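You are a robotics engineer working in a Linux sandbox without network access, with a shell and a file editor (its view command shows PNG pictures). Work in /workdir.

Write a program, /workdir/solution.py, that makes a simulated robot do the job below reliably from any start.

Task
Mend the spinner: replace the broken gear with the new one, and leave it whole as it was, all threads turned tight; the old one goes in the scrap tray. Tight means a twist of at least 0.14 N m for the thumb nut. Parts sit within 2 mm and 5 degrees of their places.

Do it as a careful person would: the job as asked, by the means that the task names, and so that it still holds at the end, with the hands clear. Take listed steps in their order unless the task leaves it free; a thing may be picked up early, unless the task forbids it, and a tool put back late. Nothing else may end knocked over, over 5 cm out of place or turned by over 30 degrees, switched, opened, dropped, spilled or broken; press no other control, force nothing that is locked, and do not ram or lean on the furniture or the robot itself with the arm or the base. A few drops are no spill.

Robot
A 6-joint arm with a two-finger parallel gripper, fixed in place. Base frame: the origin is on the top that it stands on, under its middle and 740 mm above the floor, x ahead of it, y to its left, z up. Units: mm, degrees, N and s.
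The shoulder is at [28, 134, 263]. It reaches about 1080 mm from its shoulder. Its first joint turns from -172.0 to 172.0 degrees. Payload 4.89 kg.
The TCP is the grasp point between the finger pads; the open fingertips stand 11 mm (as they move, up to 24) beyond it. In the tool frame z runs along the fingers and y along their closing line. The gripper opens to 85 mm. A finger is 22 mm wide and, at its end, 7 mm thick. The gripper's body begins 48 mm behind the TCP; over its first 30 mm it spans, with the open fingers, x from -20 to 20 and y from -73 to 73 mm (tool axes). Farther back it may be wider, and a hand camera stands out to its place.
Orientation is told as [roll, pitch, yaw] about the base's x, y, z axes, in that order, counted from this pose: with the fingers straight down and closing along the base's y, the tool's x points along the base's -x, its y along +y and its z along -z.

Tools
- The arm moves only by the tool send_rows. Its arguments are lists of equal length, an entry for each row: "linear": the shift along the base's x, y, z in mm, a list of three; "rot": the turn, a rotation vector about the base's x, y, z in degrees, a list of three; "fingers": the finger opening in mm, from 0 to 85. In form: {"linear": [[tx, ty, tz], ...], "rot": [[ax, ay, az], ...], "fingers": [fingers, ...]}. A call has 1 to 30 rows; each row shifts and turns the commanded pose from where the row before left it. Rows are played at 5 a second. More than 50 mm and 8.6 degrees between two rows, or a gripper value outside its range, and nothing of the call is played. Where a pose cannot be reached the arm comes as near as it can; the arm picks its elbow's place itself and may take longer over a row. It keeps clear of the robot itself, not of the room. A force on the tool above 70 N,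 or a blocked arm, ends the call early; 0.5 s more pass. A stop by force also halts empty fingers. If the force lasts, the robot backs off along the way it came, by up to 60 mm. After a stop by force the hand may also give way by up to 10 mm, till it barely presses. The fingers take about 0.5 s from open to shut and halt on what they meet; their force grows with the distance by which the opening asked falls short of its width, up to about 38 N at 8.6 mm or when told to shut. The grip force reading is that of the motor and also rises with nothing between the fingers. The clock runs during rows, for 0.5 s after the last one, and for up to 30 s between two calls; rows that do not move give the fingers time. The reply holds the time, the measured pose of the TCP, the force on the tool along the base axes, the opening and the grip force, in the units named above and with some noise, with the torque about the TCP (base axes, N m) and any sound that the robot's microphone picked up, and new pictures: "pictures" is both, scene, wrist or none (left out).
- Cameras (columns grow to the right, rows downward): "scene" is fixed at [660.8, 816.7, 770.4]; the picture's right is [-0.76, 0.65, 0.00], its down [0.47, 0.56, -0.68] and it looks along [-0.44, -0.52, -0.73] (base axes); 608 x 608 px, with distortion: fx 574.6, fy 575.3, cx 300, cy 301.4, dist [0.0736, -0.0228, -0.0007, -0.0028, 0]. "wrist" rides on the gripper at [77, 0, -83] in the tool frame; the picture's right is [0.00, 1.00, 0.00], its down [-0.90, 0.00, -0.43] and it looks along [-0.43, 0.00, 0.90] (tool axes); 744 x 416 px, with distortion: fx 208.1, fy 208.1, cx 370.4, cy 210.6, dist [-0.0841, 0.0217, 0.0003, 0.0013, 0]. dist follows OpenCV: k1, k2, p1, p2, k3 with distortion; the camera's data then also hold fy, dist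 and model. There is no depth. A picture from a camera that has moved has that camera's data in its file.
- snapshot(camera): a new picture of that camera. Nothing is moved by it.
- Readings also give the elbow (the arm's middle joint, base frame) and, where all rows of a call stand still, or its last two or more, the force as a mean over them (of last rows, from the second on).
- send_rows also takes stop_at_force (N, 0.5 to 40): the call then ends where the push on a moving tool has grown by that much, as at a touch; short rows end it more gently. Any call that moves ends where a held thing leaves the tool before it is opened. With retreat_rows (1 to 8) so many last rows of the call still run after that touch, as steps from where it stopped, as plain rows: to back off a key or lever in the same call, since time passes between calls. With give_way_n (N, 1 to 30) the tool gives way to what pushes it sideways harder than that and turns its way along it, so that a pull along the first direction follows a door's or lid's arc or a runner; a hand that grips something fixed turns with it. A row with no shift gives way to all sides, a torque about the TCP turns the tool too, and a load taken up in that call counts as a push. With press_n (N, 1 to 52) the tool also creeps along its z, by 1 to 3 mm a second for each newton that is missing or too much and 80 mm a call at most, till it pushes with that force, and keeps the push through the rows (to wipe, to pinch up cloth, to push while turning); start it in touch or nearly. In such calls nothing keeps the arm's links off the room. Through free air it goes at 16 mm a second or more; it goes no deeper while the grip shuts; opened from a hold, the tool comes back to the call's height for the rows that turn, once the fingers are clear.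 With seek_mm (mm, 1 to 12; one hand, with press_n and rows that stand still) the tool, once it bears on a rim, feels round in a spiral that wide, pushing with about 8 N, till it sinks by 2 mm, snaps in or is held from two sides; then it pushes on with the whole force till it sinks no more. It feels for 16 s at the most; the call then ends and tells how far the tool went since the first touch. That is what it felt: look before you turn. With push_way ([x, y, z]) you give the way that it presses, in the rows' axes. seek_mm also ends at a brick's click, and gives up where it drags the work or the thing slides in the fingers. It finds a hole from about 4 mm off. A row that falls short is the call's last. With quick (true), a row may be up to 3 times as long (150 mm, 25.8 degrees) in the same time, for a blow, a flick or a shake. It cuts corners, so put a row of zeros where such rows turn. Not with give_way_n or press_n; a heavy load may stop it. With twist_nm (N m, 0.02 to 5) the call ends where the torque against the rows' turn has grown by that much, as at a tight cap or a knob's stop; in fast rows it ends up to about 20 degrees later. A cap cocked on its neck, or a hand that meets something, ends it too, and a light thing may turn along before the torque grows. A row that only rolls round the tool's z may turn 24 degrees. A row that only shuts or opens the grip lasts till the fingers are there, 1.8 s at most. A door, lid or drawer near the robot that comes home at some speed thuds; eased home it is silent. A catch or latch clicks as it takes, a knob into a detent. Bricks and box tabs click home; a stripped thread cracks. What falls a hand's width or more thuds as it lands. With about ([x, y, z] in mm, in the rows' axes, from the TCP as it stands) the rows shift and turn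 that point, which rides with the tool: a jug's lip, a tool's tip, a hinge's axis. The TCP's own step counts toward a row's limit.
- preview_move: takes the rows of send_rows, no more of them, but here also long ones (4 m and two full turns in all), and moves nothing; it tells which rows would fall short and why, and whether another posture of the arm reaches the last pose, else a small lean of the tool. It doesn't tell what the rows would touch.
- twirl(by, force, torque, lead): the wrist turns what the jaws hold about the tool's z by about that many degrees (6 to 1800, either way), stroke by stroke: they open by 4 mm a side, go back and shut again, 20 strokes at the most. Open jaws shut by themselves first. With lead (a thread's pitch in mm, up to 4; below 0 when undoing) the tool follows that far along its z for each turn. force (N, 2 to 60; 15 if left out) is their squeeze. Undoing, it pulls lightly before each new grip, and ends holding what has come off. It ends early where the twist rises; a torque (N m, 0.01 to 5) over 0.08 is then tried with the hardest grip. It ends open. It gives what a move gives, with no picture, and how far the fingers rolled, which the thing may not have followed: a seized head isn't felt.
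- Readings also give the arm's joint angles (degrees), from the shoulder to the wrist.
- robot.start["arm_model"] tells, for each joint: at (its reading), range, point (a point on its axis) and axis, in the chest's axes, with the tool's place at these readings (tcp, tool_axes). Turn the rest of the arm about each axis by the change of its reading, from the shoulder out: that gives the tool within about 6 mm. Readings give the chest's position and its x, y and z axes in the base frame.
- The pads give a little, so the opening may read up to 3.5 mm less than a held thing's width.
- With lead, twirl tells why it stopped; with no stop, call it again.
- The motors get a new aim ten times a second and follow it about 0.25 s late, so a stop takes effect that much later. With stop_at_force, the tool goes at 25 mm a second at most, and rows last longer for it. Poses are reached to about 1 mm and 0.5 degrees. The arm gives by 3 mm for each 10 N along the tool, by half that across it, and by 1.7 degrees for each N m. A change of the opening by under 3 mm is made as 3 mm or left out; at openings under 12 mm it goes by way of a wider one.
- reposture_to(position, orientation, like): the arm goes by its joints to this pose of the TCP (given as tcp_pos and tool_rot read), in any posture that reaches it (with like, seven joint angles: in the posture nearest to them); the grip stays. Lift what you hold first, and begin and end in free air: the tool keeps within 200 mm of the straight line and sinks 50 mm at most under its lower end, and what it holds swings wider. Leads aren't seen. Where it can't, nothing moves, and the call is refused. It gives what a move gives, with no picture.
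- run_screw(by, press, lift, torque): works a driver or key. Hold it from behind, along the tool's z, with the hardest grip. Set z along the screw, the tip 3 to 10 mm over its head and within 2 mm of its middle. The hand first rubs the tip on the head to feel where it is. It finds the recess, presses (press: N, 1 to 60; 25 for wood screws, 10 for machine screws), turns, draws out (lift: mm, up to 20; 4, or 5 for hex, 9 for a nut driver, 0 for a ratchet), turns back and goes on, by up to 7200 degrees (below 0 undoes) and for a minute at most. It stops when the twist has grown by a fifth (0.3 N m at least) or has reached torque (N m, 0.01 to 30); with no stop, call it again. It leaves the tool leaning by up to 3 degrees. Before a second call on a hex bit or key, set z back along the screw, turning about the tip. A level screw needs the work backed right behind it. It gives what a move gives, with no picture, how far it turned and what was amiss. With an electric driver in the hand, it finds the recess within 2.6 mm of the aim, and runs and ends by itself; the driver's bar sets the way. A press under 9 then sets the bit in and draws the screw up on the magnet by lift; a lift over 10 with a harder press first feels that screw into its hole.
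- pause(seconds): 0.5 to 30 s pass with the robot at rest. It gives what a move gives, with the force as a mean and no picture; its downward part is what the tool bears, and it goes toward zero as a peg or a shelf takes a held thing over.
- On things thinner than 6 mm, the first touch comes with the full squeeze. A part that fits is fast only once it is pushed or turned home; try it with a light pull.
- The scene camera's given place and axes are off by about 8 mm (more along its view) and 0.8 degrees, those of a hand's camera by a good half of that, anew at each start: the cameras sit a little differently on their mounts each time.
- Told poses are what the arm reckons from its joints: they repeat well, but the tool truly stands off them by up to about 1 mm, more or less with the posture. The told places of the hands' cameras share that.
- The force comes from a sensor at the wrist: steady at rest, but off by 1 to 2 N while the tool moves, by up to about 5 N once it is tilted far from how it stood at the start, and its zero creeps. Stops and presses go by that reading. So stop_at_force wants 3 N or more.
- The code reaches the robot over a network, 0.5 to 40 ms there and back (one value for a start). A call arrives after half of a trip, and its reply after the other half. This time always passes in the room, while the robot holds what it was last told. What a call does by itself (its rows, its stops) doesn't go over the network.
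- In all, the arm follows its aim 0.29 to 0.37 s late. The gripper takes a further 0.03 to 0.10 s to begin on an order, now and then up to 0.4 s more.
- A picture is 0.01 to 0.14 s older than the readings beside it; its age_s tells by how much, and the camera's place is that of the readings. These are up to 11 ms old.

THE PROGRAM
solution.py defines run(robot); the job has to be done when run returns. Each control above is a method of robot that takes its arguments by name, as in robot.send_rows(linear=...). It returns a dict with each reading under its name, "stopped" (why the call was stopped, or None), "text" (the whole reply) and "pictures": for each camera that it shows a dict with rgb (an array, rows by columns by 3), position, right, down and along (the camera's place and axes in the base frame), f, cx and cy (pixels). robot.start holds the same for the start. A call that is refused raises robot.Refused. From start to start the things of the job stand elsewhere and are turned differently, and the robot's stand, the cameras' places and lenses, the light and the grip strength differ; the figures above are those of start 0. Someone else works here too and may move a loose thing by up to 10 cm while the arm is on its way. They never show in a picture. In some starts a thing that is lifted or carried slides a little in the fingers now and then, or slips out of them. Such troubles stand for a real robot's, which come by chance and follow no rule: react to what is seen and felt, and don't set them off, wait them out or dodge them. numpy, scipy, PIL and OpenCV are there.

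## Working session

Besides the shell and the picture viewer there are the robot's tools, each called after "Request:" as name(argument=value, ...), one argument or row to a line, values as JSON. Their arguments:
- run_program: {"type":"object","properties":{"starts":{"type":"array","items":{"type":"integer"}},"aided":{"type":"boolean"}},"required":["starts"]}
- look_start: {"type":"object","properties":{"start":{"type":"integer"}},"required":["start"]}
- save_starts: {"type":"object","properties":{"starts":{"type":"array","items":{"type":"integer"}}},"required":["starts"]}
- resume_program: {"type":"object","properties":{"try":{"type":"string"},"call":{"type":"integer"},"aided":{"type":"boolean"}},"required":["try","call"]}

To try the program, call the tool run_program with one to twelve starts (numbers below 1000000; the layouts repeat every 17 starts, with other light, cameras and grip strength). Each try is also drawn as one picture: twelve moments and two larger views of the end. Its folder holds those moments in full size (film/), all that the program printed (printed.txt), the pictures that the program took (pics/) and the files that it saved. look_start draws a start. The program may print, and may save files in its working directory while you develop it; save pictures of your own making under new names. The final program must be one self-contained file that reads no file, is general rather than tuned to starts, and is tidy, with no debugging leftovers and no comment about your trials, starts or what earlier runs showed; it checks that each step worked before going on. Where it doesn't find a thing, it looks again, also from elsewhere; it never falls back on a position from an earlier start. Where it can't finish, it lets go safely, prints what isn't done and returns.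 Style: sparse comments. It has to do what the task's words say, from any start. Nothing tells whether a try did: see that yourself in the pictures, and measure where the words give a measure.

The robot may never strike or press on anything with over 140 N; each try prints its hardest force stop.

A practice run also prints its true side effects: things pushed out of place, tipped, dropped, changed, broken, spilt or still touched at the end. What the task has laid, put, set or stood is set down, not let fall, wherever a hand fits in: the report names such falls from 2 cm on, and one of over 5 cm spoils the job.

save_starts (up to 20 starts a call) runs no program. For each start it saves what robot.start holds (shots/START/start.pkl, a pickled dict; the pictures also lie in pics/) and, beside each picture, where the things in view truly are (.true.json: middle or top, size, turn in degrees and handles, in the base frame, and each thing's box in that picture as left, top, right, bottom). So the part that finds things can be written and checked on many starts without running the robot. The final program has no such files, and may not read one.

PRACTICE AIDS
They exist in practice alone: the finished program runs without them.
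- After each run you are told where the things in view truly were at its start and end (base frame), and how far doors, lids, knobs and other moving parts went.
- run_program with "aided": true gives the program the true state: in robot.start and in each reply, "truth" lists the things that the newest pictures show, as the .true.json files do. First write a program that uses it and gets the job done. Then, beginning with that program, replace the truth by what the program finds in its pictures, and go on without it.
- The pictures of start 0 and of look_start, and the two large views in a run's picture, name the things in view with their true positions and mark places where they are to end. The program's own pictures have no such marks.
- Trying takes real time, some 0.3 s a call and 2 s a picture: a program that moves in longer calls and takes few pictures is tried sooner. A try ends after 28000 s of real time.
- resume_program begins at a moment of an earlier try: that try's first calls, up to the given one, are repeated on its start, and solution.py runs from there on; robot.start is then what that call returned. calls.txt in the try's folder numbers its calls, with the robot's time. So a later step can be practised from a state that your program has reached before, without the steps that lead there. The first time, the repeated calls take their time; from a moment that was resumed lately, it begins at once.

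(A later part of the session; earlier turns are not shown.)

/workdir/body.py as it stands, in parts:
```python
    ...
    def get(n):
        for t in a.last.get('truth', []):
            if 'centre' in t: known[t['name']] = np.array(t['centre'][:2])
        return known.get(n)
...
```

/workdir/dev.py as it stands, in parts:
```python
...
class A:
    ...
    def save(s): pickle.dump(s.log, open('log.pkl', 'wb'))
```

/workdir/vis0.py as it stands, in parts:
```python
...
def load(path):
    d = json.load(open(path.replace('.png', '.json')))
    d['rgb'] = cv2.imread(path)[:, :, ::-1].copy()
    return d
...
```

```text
truly, at the end (base frame, mm): crank gear middle [80.0, 575.0, 33.0], turned 90.0 degrees; new gear middle [200.0, 365.0, 100.0], turned -84.0 degrees; colour wheel middle [80.0, 703.0, 33.0], turned 90.0 degrees; thumb nut middle [80.0, 575.0, 59.0], turned 90.0 degrees; thumb nut middle [80.0, 648.0, 59.0], turned 90.0 degrees; thumb nut middle [80.0, 703.0, 59.0], turned 90.0 degrees; broken gear middle [80.0, 648.0, 33.0], turned 90.0 degrees; scrap tray top [30.0, 360.0, 4.0], turned 94.0 degrees; scrap tray middle [30.0, 360.0, 15.0], turned 94.0 degrees
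  3. 638. 125.] t11.6 | p[2.9, 638.2, 124.2] | r[-0.3, 0.1, -180.0] | F[-0.16, 0.27, 0.21] | T[-0.05, 0.0, 0.0] | w85.2 | g0.0
       new gear [199.0, 366.0, 19.0] -87.0 0
       scrap tray [30.0, 360.0, 15.0] 94.0 0
6 go[137. 638. 125.] t17.2 | p[136.4, 638.4, 124.0] | r[0.4, 0.0, 0.1] | F[-0.3, 0.05, -0.26] | T[-0.02, -0.08, 0.0] | w85.2 | g0.2
       new gear [199.0, 366.0, 19.0] -87.0 0
       scrap tray [30.0, 360.0, 15.0] 94.0 0
7 go[ 80. 648. 125.] t20.7 | p[80.1, 647.5, 125.6] | r[-0.1, 0.2, 89.9] | F[0.45, -0.6, -0.1] | T[0.1, 0.06, 0.01] | w85.2 | g0.0
       new gear [199.0, 366.0, 19.0] -87.0 0
       scrap tray [30.0, 360.0, 15.0] 94.0 0
8 go[ 30. 417. 160.] t22.9 | p[30.1, 417.0, 158.9] | r[-0.3, -0.2, 89.8] | F[0.05, -0.15, 0.14] | T[-0.16, 0.01, -0.01] | w85.2 | g0.1
       new gear [199.0, 366.0, 19.0] -87.0 0
       scrap tray [30.0, 360.0, 15.0] 94.0 0
9 go[199. 423. 125.] t24.7 | p[198.8, 422.9, 125.4] | r[0.4, 0.0, 90.2] | F[0.68, -0.08, 0.52] | T[-0.02, -0.01, 0.0] | w36.4 | g0.1
       new gear [199.0, 366.0, 19.0] -87.0 0
       scrap tray [30.0, 360.0, 15.0] 94.0 0
10 go[199. 366.  80.] t26.4 | p[199.1, 366.2, 80.3] | r[-0.1, 0.2, 90.2] | F[0.27, -0.27, -0.32] | T[-0.01, 0.0, 0.0] | w36.4 | g0.0
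       new gear [199.0, 366.0, 19.0] -87.0 0
11 go[199. 366.  44.] t27.8 | p[199.1, 365.9, 44.5] | r[-0.3, -0.2, 89.7] | F[-0.07, -0.64, 0.21] | T[0.14, -0.03, 0.0] | w36.4 | g0.1
12 rows[0, 0, 0]0 t29.2 | p[199.1, 365.9, 44.6] | r[-0.2, -0.2, 89.7] | F[-0.3, -0.81, 0.73] | T[0.09, -0.04, 0.01] | w20.7 | g36.8
       new gear [200.0, 366.0, 19.0] -87.0 0
13 go[200. 366. 125.] t30.9 | p[200.0, 365.7, 124.2] | r[0.0, 0.2, 90.2] | F[-0.02, -0.44, -0.27] | T[0.02, 0.04, 0.0] | w20.7 | g37.1
       new gear [200.0, 365.0, 99.0] -86.0 0
14 go[210. 648. 125.] t33.9 | p[210.1, 648.1, 125.5] | r[0.3, -0.2, 90.2] | F[0.15, 0.01, -0.16] | T[0.08, 0.05, 0.0] | w20.7 | g36.6
       new gear [211.0, 648.0, 100.0] -86.0 0
15 go[200. 366. 125.] t36.9 | p[200.6, 365.9, 124.4] | r[0.0, 0.1, 89.7] | F[0.05, -0.46, -0.12] | T[-0.06, 0.04, 0.0] | w20.7 | g36.7
       new gear [201.0, 366.0, 99.0] -87.0 0
16 go[210. 698. 125.] t40.4 | p[209.5, 698.2, 124.3] | r[-0.2, -0.1, 90.2] | F[-0.07, 0.36, 0.02] | T[0.02, 0.01, 0.01] | w20.7 | g36.9
       new gear [210.0, 698.0, 99.0] -86.0 0
17 go[200. 366. 125.] t43.8 | p[199.7, 365.7, 125.1] | r[0.0, 0.1, 89.7] | F[-0.26, -0.75, -0.48] | T[-0.01, 0.02, 0.0] | w20.7 | g36.3
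       new gear [200.0, 365.0, 100.0] -84.0 0

start 14: the program ran to its end; ended at 45 s after 17 calls; force stops 0; side effects: spinner gear is still touched; picture: runs/009_start14/film.png
truly, at the start (base frame, mm): crank gear middle [80.0, 575.0, 33.0], turned 90.0 degrees; new gear middle [163.0, 374.0, 19.0], turned -70.0 degrees; colour wheel middle [80.0, 703.0, 33.0], turned 90.0 degrees; thumb nut middle [80.0, 575.0, 59.0], turned 90.0 degrees; thumb nut middle [80.0, 648.0, 59.0], turned 90.0 degrees; thumb nut middle [80.0, 703.0, 59.0], turned 90.0 degrees; broken gear middle [80.0, 648.0, 33.0], turned 90.0 degrees; scrap tray top [30.0, 360.0, 4.0], turned 94.0 degrees; leaflet middle [-211.0, 441.0, 133.0], turned 104.0 degrees; scrap tray middle [30.0, 360.0, 15.0], turned 94.0 degrees
truly, at the end (base frame, mm): crank gear middle [80.0, 575.0, 33.0], turned 90.0 degrees; new gear middle [164.0, 373.0, 101.0], turned -70.0 degrees; colour wheel middle [80.0, 703.0, 33.0], turned 90.0 degrees; thumb nut middle [80.0, 575.0, 59.0], turned 90.0 degrees; thumb nut middle [80.0, 648.0, 59.0], turned 90.0 degrees; thumb nut middle [80.0, 703.0, 59.0], turned 90.0 degrees; broken gear middle [80.0, 648.0, 33.0], turned 90.0 degrees; scrap tray top [30.0, 360.0, 4.0], turned 94.0 degrees; scrap tray middle [30.0, 360.0, 15.0], turned 94.0 degrees; leaflet middle [-211.0, 441.0, 133.0], turned 104.0 degrees
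3. 638. 125.] t11.8 | p[2.8, 637.9, 125.0] | r[-0.3, -0.1, -179.9] | F[-0.32, 0.82, 0.53] | T[-0.06, -0.04, 0.0] | w85.3 | g0.1
       new gear [163.0, 374.0, 19.0] -70.0 0
       scrap tray [30.0, 360.0, 15.0] 94.0 0
6 go[137. 638. 125.] t17.5 | p[136.4, 637.9, 125.3] | r[0.5, 0.2, -0.2] | F[-0.82, 0.46, -0.01] | T[-0.09, -0.14, 0.0] | w85.3 | g0.0
       new gear [163.0, 374.0, 19.0] -70.0 0
       scrap tray [30.0, 360.0, 15.0] 94.0 0
7 go[ 80. 648. 125.] t21.0 | p[80.1, 647.7, 125.2] | r[-0.5, -0.1, 90.3] | F[0.02, 0.66, 0.73] | T[-0.08, 0.01, 0.0] | w85.3 | g0.0
       new gear [163.0, 374.0, 19.0] -70.0 0
       scrap tray [30.0, 360.0, 15.0] 94.0 0
8 go[ 30. 417. 160.] t23.3 | p[29.7, 416.8, 159.8] | r[0.2, 0.2, 89.8] | F[-0.4, -0.39, 0.27] | T[-0.05, -0.03, 0.01] | w85.3 | g0.1
       new gear [163.0, 374.0, 19.0] -70.0 0
       scrap tray [30.0, 360.0, 15.0] 94.0 0
9 go[163. 431. 125.] t25.1 | p[163.6, 430.5, 125.4] | r[-0.2, -0.3, 89.8] | F[0.51, 1.27, 0.58] | T[-0.22, -0.03, -0.01] | w35.9 | g0.0
       new gear [163.0, 374.0, 19.0] -70.0 0
       scrap tray [30.0, 360.0, 15.0] 94.0 0
10 go[163. 374.  80.] t26.8 | p[162.4, 373.9, 80.4] | r[0.2, 0.1, 90.3] | F[0.3, 0.01, 0.97] | T[0.0, 0.08, 0.01] | w35.9 | g0.0
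       new gear [163.0, 374.0, 19.0] -70.0 0
11 go[163. 374.  44.] t28.6 | p[163.9, 374.4, 43.5] | r[0.2, 0.1, 89.9] | F[-0.6, 1.18, 1.19] | T[-0.16, -0.1, 0.02] | w35.9 | g0.3
12 rows[0, 0, 0]0 t30.1 | p[163.9, 374.5, 43.5] | r[0.2, 0.1, 89.8] | F[-0.41, 0.8, 1.59] | T[-0.09, -0.03, 0.02] | w20.8 | g36.1
       new gear [164.0, 374.0, 19.0] -70.0 0
13 go[164. 374. 125.] t31.8 | p[163.3, 373.6, 124.8] | r[-0.1, -0.2, 90.3] | F[-0.64, 0.3, -0.45] | T[-0.09, -0.11, 0.0] | w20.8 | g36.4
       new gear [163.0, 373.0, 100.0] -69.0 0
14 go[210. 648. 125.] t34.9 | p[210.1, 647.5, 124.8] | r[-0.2, 0.0, 89.8] | F[-0.61, 0.65, 0.31] | T[-0.01, -0.08, 0.01] | w20.8 | g36.7
       new gear [210.0, 647.0, 100.0] -70.0 0
15 go[164. 374. 125.] t38.0 | p[163.9, 373.5, 125.5] | r[0.2, 0.0, 90.3] | F[-0.2, 0.24, -0.23] | T[-0.08, 0.01, 0.0] | w20.8 | g36.4
       new gear [164.0, 373.0, 101.0] -70.0 0
16 go[210. 698. 125.] t41.2 | p[210.4, 698.2, 124.9] | r[-0.2, 0.0, 89.7] | F[-0.53, 0.64, 0.13] | T[0.01, -0.13, 0.01] | w20.8 | g36.3
       new gear [211.0, 698.0, 100.0] -70.0 0
17 go[164. 374. 125.] t44.5 | p[164.0, 373.8, 125.3] | r[0.2, 0.1, 90.2] | F[0.11, 0.4, 0.19] | T[-0.11, 0.04, 0.0] | w20.8 | g36.6
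       new gear [164.0, 373.0, 101.0] -70.0 0

start 15: the program ran to its end; ended at 44 s after 17 calls; force stops 0; side effects: spinner gear is still touched; picture: runs/009_start15/film.png
truly, at the start (base frame, mm): crank gear middle [30.0, 575.0, 33.0], turned 90.0 degrees; new gear middle [194.0, 330.0, 19.0], turned 118.0 degrees; colour wheel middle [30.0, 703.0, 33.0], turned 90.0 degrees; thumb nut middle [30.0, 575.0, 59.0], turned 90.0 degrees; thumb nut middle [30.0, 648.0, 59.0], turned 90.0 degrees; thumb nut middle [30.0, 703.0, 59.0], turned 90.0 degrees; broken gear middle [30.0, 648.0, 33.0], turned 90.0 degrees; scrap tray top [31.0, 402.0, 4.0], turned -70.0 degrees; scrap tray middle [31.0, 402.0, 15.0], turned -70.0 degrees; leaflet middle [-252.0, 505.0, 133.0], turned 82.0 degrees
truly, at the end (base frame, mm): crank gear middle [30.0, 575.0, 33.0], turned 90.0 degrees; new gear middle [194.0, 330.0, 100.0], turned 118.0 degrees; colour wheel middle [30.0, 703.0, 33.0], turned 90.0 degrees; thumb nut middle [30.0, 575.0, 59.0], turned 90.0 degrees; thumb nut middle [30.0, 648.0, 59.0], turned 90.0 degrees; thumb nut middle [30.0, 703.0, 59.0], turned 90.0 degrees; broken gear middle [30.0, 648.0, 33.0], turned 90.0 degrees; scrap tray top [31.0, 402.0, 4.0], turned -70.0 degrees; scrap tray middle [31.0, 402.0, 15.0], turned -70.0 degrees
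] t11.4 | p[-47.0, 638.4, 125.0] | r[-0.3, 0.4, 179.9] | F[-0.15, -0.22, 0.04] | T[0.06, 0.02, 0.01] | w85.1 | g0.0
       new gear [194.0, 330.0, 19.0] 118.0 0
       scrap tray [31.0, 402.0, 15.0] -70.0 0
6 go[ 87. 638. 125.] t17.0 | p[86.5, 638.4, 124.8] | r[0.1, -0.3, -0.1] | F[-0.36, -0.19, 0.04] | T[0.02, -0.06, 0.0] | w85.1 | g0.1
       new gear [194.0, 330.0, 19.0] 118.0 0
       scrap tray [31.0, 402.0, 15.0] -70.0 0
7 go[ 30. 648. 125.] t20.4 | p[30.3, 648.0, 125.0] | r[-0.1, 0.2, 89.8] | F[-0.06, -0.4, 0.41] | T[0.05, 0.0, 0.0] | w85.1 | g0.1
       new gear [194.0, 330.0, 19.0] 118.0 0
       scrap tray [31.0, 402.0, 15.0] -70.0 0
8 go[ 31. 459. 160.] t22.4 | p[30.4, 459.0, 159.7] | r[0.3, -0.2, 90.3] | F[0.2, -1.01, -0.04] | T[0.01, 0.06, 0.0] | w85.1 | g0.1
       new gear [194.0, 330.0, 19.0] 118.0 0
       scrap tray [31.0, 402.0, 15.0] -70.0 0
9 go[194. 387. 125.] t24.5 | p[194.9, 387.0, 125.4] | r[-0.1, 0.2, 89.8] | F[0.62, -0.17, 0.0] | T[0.02, 0.06, 0.0] | w35.5 | g0.2
       new gear [194.0, 330.0, 19.0] 118.0 0
       scrap tray [31.0, 402.0, 15.0] -70.0 0
10 go[194. 330.  80.] t26.1 | p[193.0, 330.1, 80.5] | r[0.0, 0.1, 90.3] | F[-0.06, -0.07, 0.11] | T[-0.03, -0.06, 0.03] | w35.5 | g0.0
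       new gear [194.0, 330.0, 19.0] 118.0 0
11 go[194. 330.  44.] t27.5 | p[194.2, 329.8, 44.0] | r[-0.2, -0.2, 89.9] | F[0.41, -0.16, 0.34] | T[0.07, 0.09, 0.01] | w35.5 | g0.0
12 rows[0, 0, 0]0 t28.9 | p[194.2, 329.8, 44.1] | r[-0.1, -0.2, 89.9] | F[0.05, -0.44, 1.18] | T[-0.01, 0.03, 0.01] | w20.7 | g34.7
       new gear [194.0, 330.0, 19.0] 118.0 0
13 go[194. 330. 125.] t30.5 | p[194.0, 329.7, 124.8] | r[-0.1, 0.0, 89.9] | F[-0.01, -0.32, -0.3] | T[-0.04, 0.09, 0.0] | w20.7 | g34.8
       new gear [194.0, 330.0, 100.0] 118.0 0
14 go[160. 648. 125.] t33.7 | p[159.7, 647.9, 124.8] | r[0.0, 0.0, 89.9] | F[-0.38, 0.2, -0.38] | T[0.06, -0.02, 0.0] | w20.7 | g34.8
       new gear [160.0, 648.0, 100.0] 118.0 0
15 go[194. 330. 125.] t36.9 | p[194.0, 330.4, 124.5] | r[-0.1, 0.0, 89.9] | F[0.12, -0.41, -0.6] | T[-0.07, 0.03, -0.02] | w20.7 | g35.2
       new gear [194.0, 330.0, 100.0] 118.0 0
16 go[160. 698. 125.] t40.5 | p[160.1, 698.5, 124.7] | r[0.3, -0.2, 90.4] | F[-0.01, 0.36, -0.87] | T[-0.02, -0.02, 0.0] | w20.7 | g34.9
       new gear [160.0, 698.0, 100.0] 119.0 0
17 go[194. 330. 125.] t44.1 | p[194.2, 330.4, 124.7] | r[-0.1, 0.4, 89.9] | F[-0.47, -0.29, -0.53] | T[-0.03, -0.13, 0.01] | w20.7 | g34.7
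       new gear [194.0, 330.0, 100.0] 118.0 1
```

```bash
cd /workdir; ls runs
```

```text
002_start0
003_start0
004_start0
005_start0
006_start0
007_start0
008_start0
009_start1
009_start10
009_start13
009_start14
009_start15
009_start2
009_start3
009_start4
009_start5
009_start6
009_start8
009_start9
```

```bash
cd /workdir
ls runs/009_start1/pics | grep png | tr '\n' ' '; python3 - <<'EOF'
import pickle,numpy as np
from PIL import Image
S=[1,2,3,4,5,6,8,9,10,13,14,15]
W=Image.new('RGB',(620*3,347*4))
for i,s in enumerate(S):
    L=pickle.load(open(f'/workdir/runs/009_start{s}/log.pkl','rb'))
    W.paste(Image.fromarray(L[1][1]['pictures']['wrist']['rgb']).resize((620,347)),(620*(i%3),347*(i//3)))
W.save('/workdir/pics/a.png')
EOF
```

```text
000_scene.png 000_wrist.png 002_scene.png 002_wrist.png 003_wrist.png 004_wrist.png 005_wrist.png 007_wrist.png 009_wrist.png 010_wrist.png 012_wrist.png 013_wrist.png 016_wrist.png 017_wrist.png 018_wrist.png 020_wrist.png 021_wrist.png 022_wrist.png 
```

View /workdir/pics/a.png

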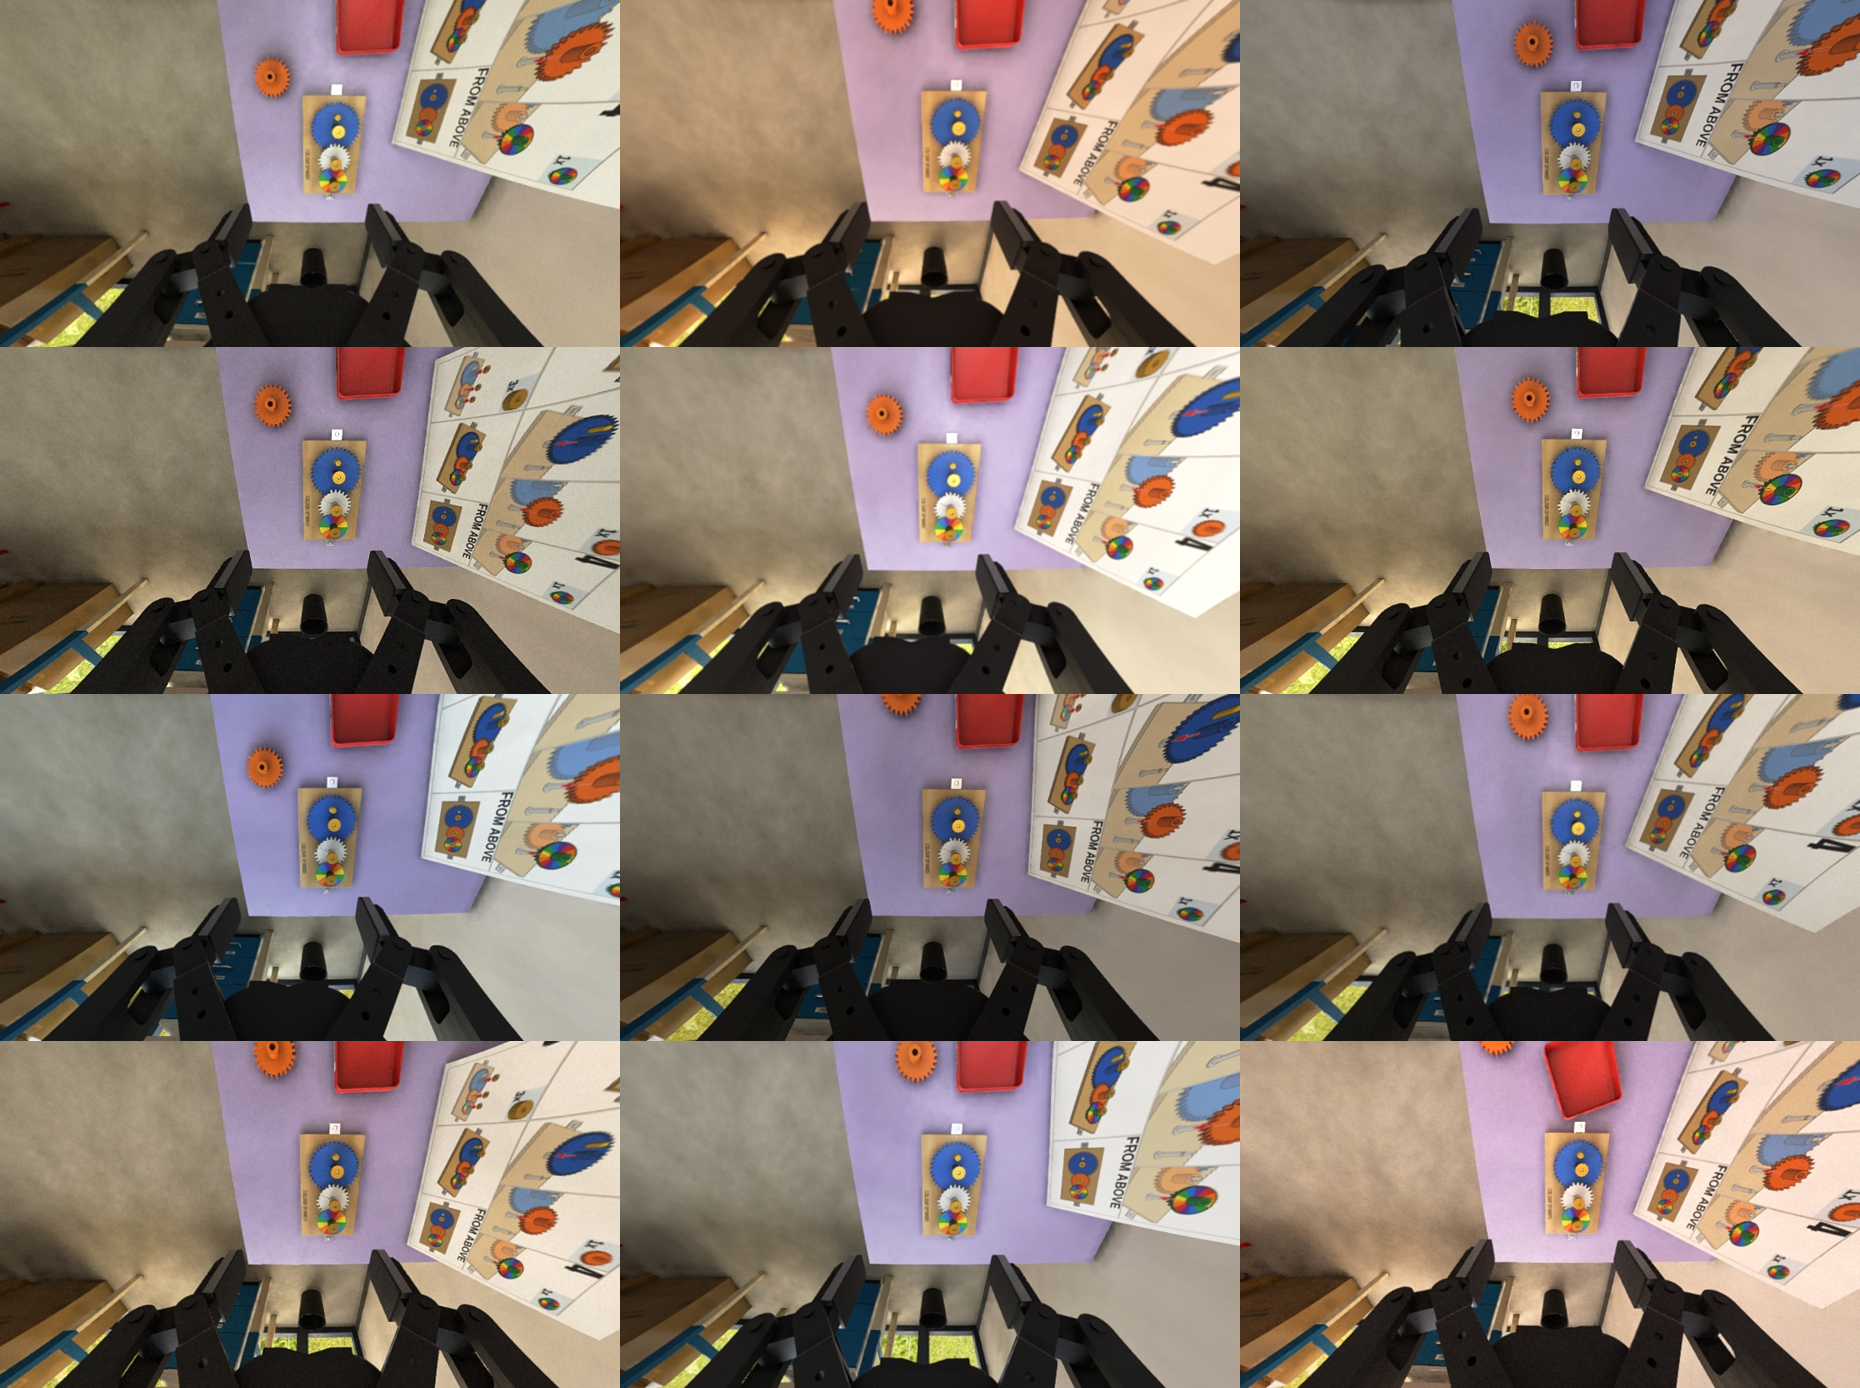

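```bash
cd /workdir; ls; cat dev.py; cat body.py; cat vis0.py; cat mont.py
```

```text
body.py
dev.py
mont.py
pics
runs
shots
solution.py
start0
vis0.py
import numpy as np, pickle
from scipy.spatial.transform import Rotation as Ro
np.set_printoptions(precision=2, suppress=True)

class A:
    def __init__(s, robot):
        s.r = robot; s.last = robot.start; s.w = 85; s.log = []
    def note(s, tag, rep):
        if 'tcp_pos' in rep: s.last = rep
        t = ' | '.join(l for l in rep['text'].split('\n') if not l.startswith(('chest', 'elbow', 'joint', 'force')))
        for k, v in (('clock: ', 't'), ('tcp_pos: ', 'p'), ('tool_rot: ', 'r'), ('mean force: ', 'F'), ('wrist_torque: ', 'T'), ('gripper_width: ', 'w'), ('gripper_force: ', 'g')):
            t = t.replace(k, v)
        print(len(s.log) + 1, tag, t)
        s.log.append((tag, rep))
        return rep
    def truth(s, *names):
        for t in s.last.get('truth', []):
            if t['name'] in names and 'centre' in t: print('      ', t['name'], t['centre'], t['yaw'], t['tilt'])
    def go(s, p, yaw=None, w=None, step=30, tag='go', **kw):
        if w is not None: s.w = w
        p0 = np.array(s.last['tcp_pos']); r = s.last['tool_rot']
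        if yaw is None: yaw = r[2]
        j = s.last['joint angles']
        dy = (yaw - r[2] + 180) % 360 - 180
        if j[6] - dy > 168: dy += 360
        if j[6] - dy < -168: dy -= 360
        R0 = Ro.from_euler('xyz', r, degrees=True)
        tilt = (Ro.from_euler('z', r[2], degrees=True) * R0.inv()).as_rotvec(degrees=True)
        d = np.array(p) - p0
        if abs(dy) > 200:
            s.note('pre', s.r.send_rows(linear=[[0,0,0]]*10, rot=[[0,0,dy/20]]*10, fingers=[s.w]*10))
            return s.go(p, yaw, w, step, tag, **kw)
        n = int(max(1, np.ceil(np.linalg.norm(d) / step), np.ceil(abs(dy) / 8)))
        n = min(n, 28)
        rot = [np.array([0, 0, dy / n])] * n; rot[0] = rot[0] + tilt
        lin = [(d / n).tolist()] * n + [[0, 0, 0]] * 2; rot = [x.tolist() for x in rot] + [[0, 0, 0]] * 2
        return s.note(tag + str(np.array(p)), s.r.send_rows(linear=lin, rot=rot, fingers=[s.w] * (n + 2), **kw))
    def rows(s, lin, n=1, dyaw=0, w=None, still=2, tag='rows', **kw):
        if w is not None: s.w = w
        return s.note(tag + str(lin) + str(dyaw), s.r.send_rows(linear=[[x / n for x in lin]] * n + [[0, 0, 0]] * still, rot=[[0, 0, dyaw / n]] * n + [[0, 0, 0]] * still, fingers=[s.w] * (n + still), **kw))
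    def save(s): pickle.dump(s.log, open('log.pkl', 'wb'))

def run(robot):
    a = A(robot)
    N = 'thumb nut'; B = 'broken gear'; G = 'new gear'; C = 'crank gear'; W = 'colour wheel'; T = 'scrap tray'
    Z = [0, 0, 0]
    known = {}
    def get(n):
        for t in a.last.get('truth', []):
            if 'centre' in t: known[t['name']] = np.array(t['centre'][:2])
        return known.get(n)
    m = get(B); u = get(W) - get(C); u = u / np.linalg.norm(u); v = np.array([-u[1], u[0]])
    psi = np.degrees(np.arctan2(u[1], u[0]))
    def look(xy, z, yaw, back=20, **kw):
        d = np.array([np.cos(np.radians(yaw)), np.sin(np.radians(yaw))])
        r = a.go(list(xy + (77 - back) * d) + [z], yaw, step=45, pictures=kw.pop('pictures', 'wrist'), **kw); get(G); a.truth(G, T)
    p = a.last['tcp_pos']
    a.go([p[0], p[1], max(p[2], 330)], None)
    look(m - 60 * v - 120 * u, 330, psi, back=20, pictures='both')
    look(m - 10 * u, 190, psi)
    look(m - 10 * u, 125, psi, back=35)
    look(m - 10 * u, 125, psi + 90, back=0)
    look(m - 10 * u, 125, psi - 90, back=20)
    look(m, 125, psi, back=77)
    if get(T) is not None: look(get(T), 160, psi)
    look(get(G), 125, psi, w=36)
    a.go(list(get(G)) + [80], psi, pictures='wrist'); a.truth(G)
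    a.go(list(get(G)) + [44], psi)
    a.rows(Z, w=10, pictures='wrist'); a.truth(G)
    g = get(G)
    for q in (g, m - 130 * v, g, m - 130 * v + 50 * u, g):
        r = a.go(list(q) + [125], psi, pictures='wrist'); a.truth(G)
        if r['stopped'] or r['gripper_width'] < 15:
            a.rows(Z, still=5, pictures='both'); a.truth(G)
            look(get(G), 125, psi, w=36)
            break
    a.save()
import numpy as np, cv2, json, pickle, glob
from scipy.spatial.transform import Rotation as Ro
from scipy.optimize import least_squares
np.set_printoptions(precision=3, suppress=True, linewidth=200)
def load(path):
    d = json.load(open(path.replace('.png', '.json')))
    d['rgb'] = cv2.imread(path)[:, :, ::-1].copy()
    return d
def pose(p, cal=np.zeros(6)):
    R = np.column_stack([p['right'], p['down'], p['along']]).astype(float)
    U, _, V = np.linalg.svd(R); R = U @ V
    return R @ Ro.from_rotvec(cal[3:], degrees=True).as_matrix(), np.array(p['position']) + R @ cal[:3]
def proj(p, X, cal=np.zeros(6)):
    R, c = pose(p, cal)
    q = (np.asarray(X, float) - c) @ R
    x, y = q[..., 0] / q[..., 2], q[..., 1] / q[..., 2]
    k1, k2, p1, p2, k3 = p['dist']; r2 = x * x + y * y
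    s = 1 + r2 * (k1 + r2 * (k2 + r2 * k3))
    return np.stack([p['cx'] + p['f'] * (x * s + 2 * p1 * x * y + p2 * (r2 + 2 * x * x)), p['cy'] + p['fy'] * (y * s + p1 * (r2 + 2 * y * y) + 2 * p2 * x * y)], -1)
def top(p, c, z, half, res, cal=np.zeros(6)):
    g = np.arange(-half, half + 1e-6, res)
    X = np.stack(list(np.meshgrid(c[0] + g, c[1] - g)) + [np.full((len(g), len(g)), z)], -1)
    uv = proj(p, X, cal).astype(np.float32)
    return cv2.remap(p['rgb'], uv[..., 0], uv[..., 1], cv2.INTER_CUBIC)
import sys
from PIL import Image, ImageDraw
# usage: mont.py out cols scale crop(or -) files...
out,cols,sc,crop=sys.argv[1],int(sys.argv[2]),float(sys.argv[3]),sys.argv[4]
ims=[]
for f in sys.argv[5:]:
    im=Image.open(f).convert('RGB')
    if crop!='-': im=im.crop(tuple(map(int,crop.split(','))))
    im=im.resize((int(im.width*sc),int(im.height*sc)),Image.BICUBIC)
    ImageDraw.Draw(im).text((3,3),'/'.join(f.split('/')[-3:]),fill=(255,255,0))
    ims.append(im)
w=max(i.width for i in ims);h=max(i.height for i in ims)
W=Image.new('RGB',(w*cols,h*((len(ims)+cols-1)//cols)))
for k,i in enumerate(ims): W.paste(i,(w*(k%cols),h*(k//cols)))
W.save(out)
```

View /workdir/start0/pics/000_scene.png

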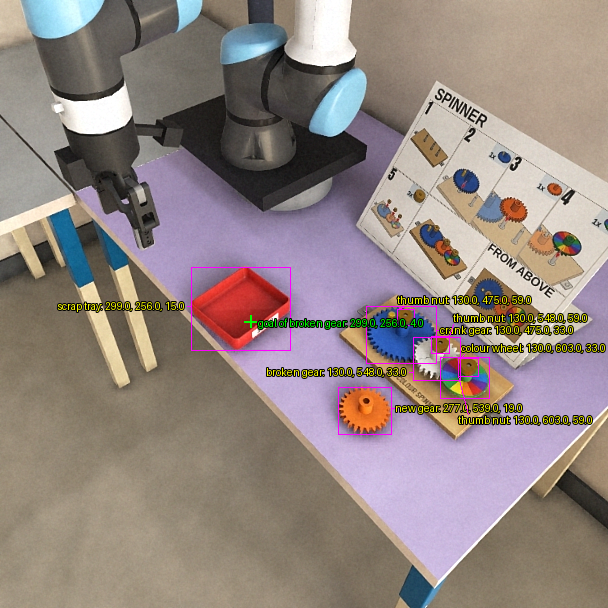

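```bash
cd /workdir; python3 mont.py pics/m_scene.png 5 0.65 - $(for i in $(seq 0 16); do echo shots/$i/pics/000_scene.png; done); ls runs/009_start1 runs/009_start1/pics; python3 - <<'E'
import json
for i in range(17):
    t=json.load(open(f'/workdir/shots/{i}/pics/000_scene.true.json'))
    if i==0: print(t)
    L=t if isinstance(t,list) else t.get('things',t)
    print(i,[(x['name'][:6],[round(v) for v in x['centre'][:2]],x.get('yaw')) for x in L if 'centre' in x and x['name'] in('crank gear','colour wheel','new gear','scrap tray','leaflet')])
E
```

```text
runs/009_start1:
calls.txt
film
film.png
log.pkl
pics
printed.txt
solution.py

runs/009_start1/pics:
000_scene.json
000_scene.png
000_wrist.json
000_wrist.png
002_scene.json
002_scene.png
002_wrist.json
002_wrist.png
003_wrist.json
003_wrist.png
004_wrist.json
004_wrist.png
005_wrist.json
005_wrist.png
007_wrist.json
007_wrist.png
009_wrist.json
009_wrist.png
010_wrist.json
010_wrist.png
012_wrist.json
012_wrist.png
013_wrist.json
013_wrist.png
016_wrist.json
016_wrist.png
017_wrist.json
017_wrist.png
018_wrist.json
018_wrist.png
020_wrist.json
020_wrist.png
021_wrist.json
021_wrist.png
022_wrist.json
022_wrist.png
{'time_s': 0.0, 'things': [{'name': 'crank gear', 'centre': [130.0, 475.0, 33.0], 'size': [114.0, 114.0, 38.0], 'yaw': 90.0, 'tilt': 0, 'foot_top_z': [14.0, 52.0], 'box': [366, 306, 436, 363]}, {'name': 'new gear', 'centre': [277.0, 539.0, 19.0], 'size': [78.0, 78.0, 38.0], 'yaw': -7.0, 'tilt': 0, 'foot_top_z': [0.0, 38.0], 'box': [338, 387, 391, 434]}, {'name': 'colour wheel', 'centre': [130.0, 603.0, 33.0], 'size': [72.0, 72.0, 38.0], 'yaw': 90.0, 'tilt': 0, 'foot_top_z': [14.0, 52.0], 'box': [440, 357, 489, 398]}, {'name': 'thumb nut', 'centre': [130.0, 475.0, 59.0], 'size': [26.0, 26.0, 14.0], 'yaw':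 90.0, 'tilt': 0, 'foot_top_z': [52.0, 66.0], 'box': [397, 309, 414, 325]}, {'name': 'thumb nut', 'centre': [130.0, 548.0, 59.0], 'size': [26.0, 26.0, 14.0], 'yaw': 90.0, 'tilt': 0, 'foot_top_z': [52.0, 66.0], 'box': [431, 336, 449, 353]}, {'name': 'thumb nut', 'centre': [130.0, 603.0, 59.0], 'size': [26.0, 26.0, 14.0], 'yaw': 90.0, 'tilt': 0, 'foot_top_z': [52.0, 66.0], 'box': [458, 358, 478, 376]}, {'name': 'broken gear', 'centre': [130.0, 548.0, 33.0], 'size': [78.0, 78.0, 38.0], 'yaw': 90.0, 'tilt': 0, 'foot_top_z': [14.0, 52.0], 'box': [413, 337, 460, 380]}, {'name': 'scrap tray', 'top': [299.0, 256.0, 4.0], 'size': [124.0, 114.0], 'yaw': -174.0}, {'name': 'scrap tray', 'centre': [299.0, 256.0, 15.0], 'size': [130.0, 120.0, 30.0], 'yaw': -174.0, 'tilt': 0, 'foot_top_z': [0.0, 30.0], 'box': [191, 267, 290, 350]}]}
0 [('crank ', [130, 475], 90.0), ('new ge', [277, 539], -7.0), ('colour', [130, 603], 90.0), ('scrap ', [299, 256], -174.0)]
1 [('crank ', [428, 386], 45.0), ('new ge', [452, 214], -66.0), ('colour', [518, 476], 45.0), ('leafle', [132, 445], 42.0)]
2 [('crank ', [130, 575], 90.0), ('new ge', [255, 363], -115.0), ('colour', [130, 703], 90.0)]
3 [('crank ', [180, 575], 90.0), ('new ge', [267, 421], -50.0), ('colour', [180, 703], 90.0), ('leafle', [-84, 413], 84.0), ('scrap ', [130, 360], 94.0)]
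4 [('crank ', [80, 575], 90.0), ('new ge', [214, 440], -89.0), ('colour', [80, 703], 90.0), ('leafle', [-223, 554], 97.0)]
5 [('crank ', [80, 575], 90.0), ('new ge', [222, 450], 145.0), ('colour', [80, 703], 90.0), ('scrap ', [30, 360], 94.0)]
6 [('crank ', [130, 575], 90.0), ('new ge', [227, 435], -116.0), ('colour', [130, 703], 90.0), ('leafle', [-167, 416], 82.0), ('scrap ', [80, 360], 94.0)]
7 [('crank ', [80, 575], 90.0), ('new ge', [167, 322], 150.0), ('colour', [80, 703], 90.0), ('leafle', [-183, 426], 95.0), ('scrap ', [30, 360], 94.0)]
8 [('crank ', [492, -322], -45.0), ('new ge', [314, -345], 173.0), ('colour', [582, -412], -45.0), ('leafle', [621, -14], -37.0), ('scrap ', [375, -134], -41.0)]
9 [('crank ', [315, -428], -45.0), ('new ge', [64, -337], 104.0), ('colour', [405, -518], -45.0), ('leafle', [446, -179], -34.0), ('scrap ', [198, -240], -41.0)]
10 [('crank ', [492, -322], -45.0), ('new ge', [276, -248], -60.0), ('colour', [582, -412], -45.0), ('leafle', [591, -40], -57.0), ('scrap ', [375, -134], -41.0)]
11 [('crank ', [80, 575], 90.0), ('new ge', [219, 389], 86.0), ('colour', [80, 703], 90.0)]
12 [('crank ', [80, 575], 90.0), ('new ge', [216, 419], 0.0), ('colour', [80, 703], 90.0), ('scrap ', [30, 360], 94.0)]
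13 [('crank ', [80, 575], 90.0), ('new ge', [199, 366], -87.0), ('colour', [80, 703], 90.0), ('leafle', [-236, 579], 93.0), ('scrap ', [30, 360], 94.0)]
14 [('crank ', [80, 575], 90.0), ('new ge', [163, 374], -70.0), ('colour', [80, 703], 90.0), ('leafle', [-211, 441], 104.0), ('scrap ', [30, 360], 94.0)]
15 [('crank ', [30, 575], 90.0), ('new ge', [194, 330], 118.0), ('colour', [30, 703], 90.0), ('scrap ', [31, 402], -70.0), ('leafle', [-252, 505], 82.0)]
16 [('crank ', [130, 575], 90.0), ('new ge', [241, 387], -79.0), ('colour', [130, 703], 90.0), ('scrap ', [80, 360], 94.0), ('leafle', [-129, 592], 99.0)]
```

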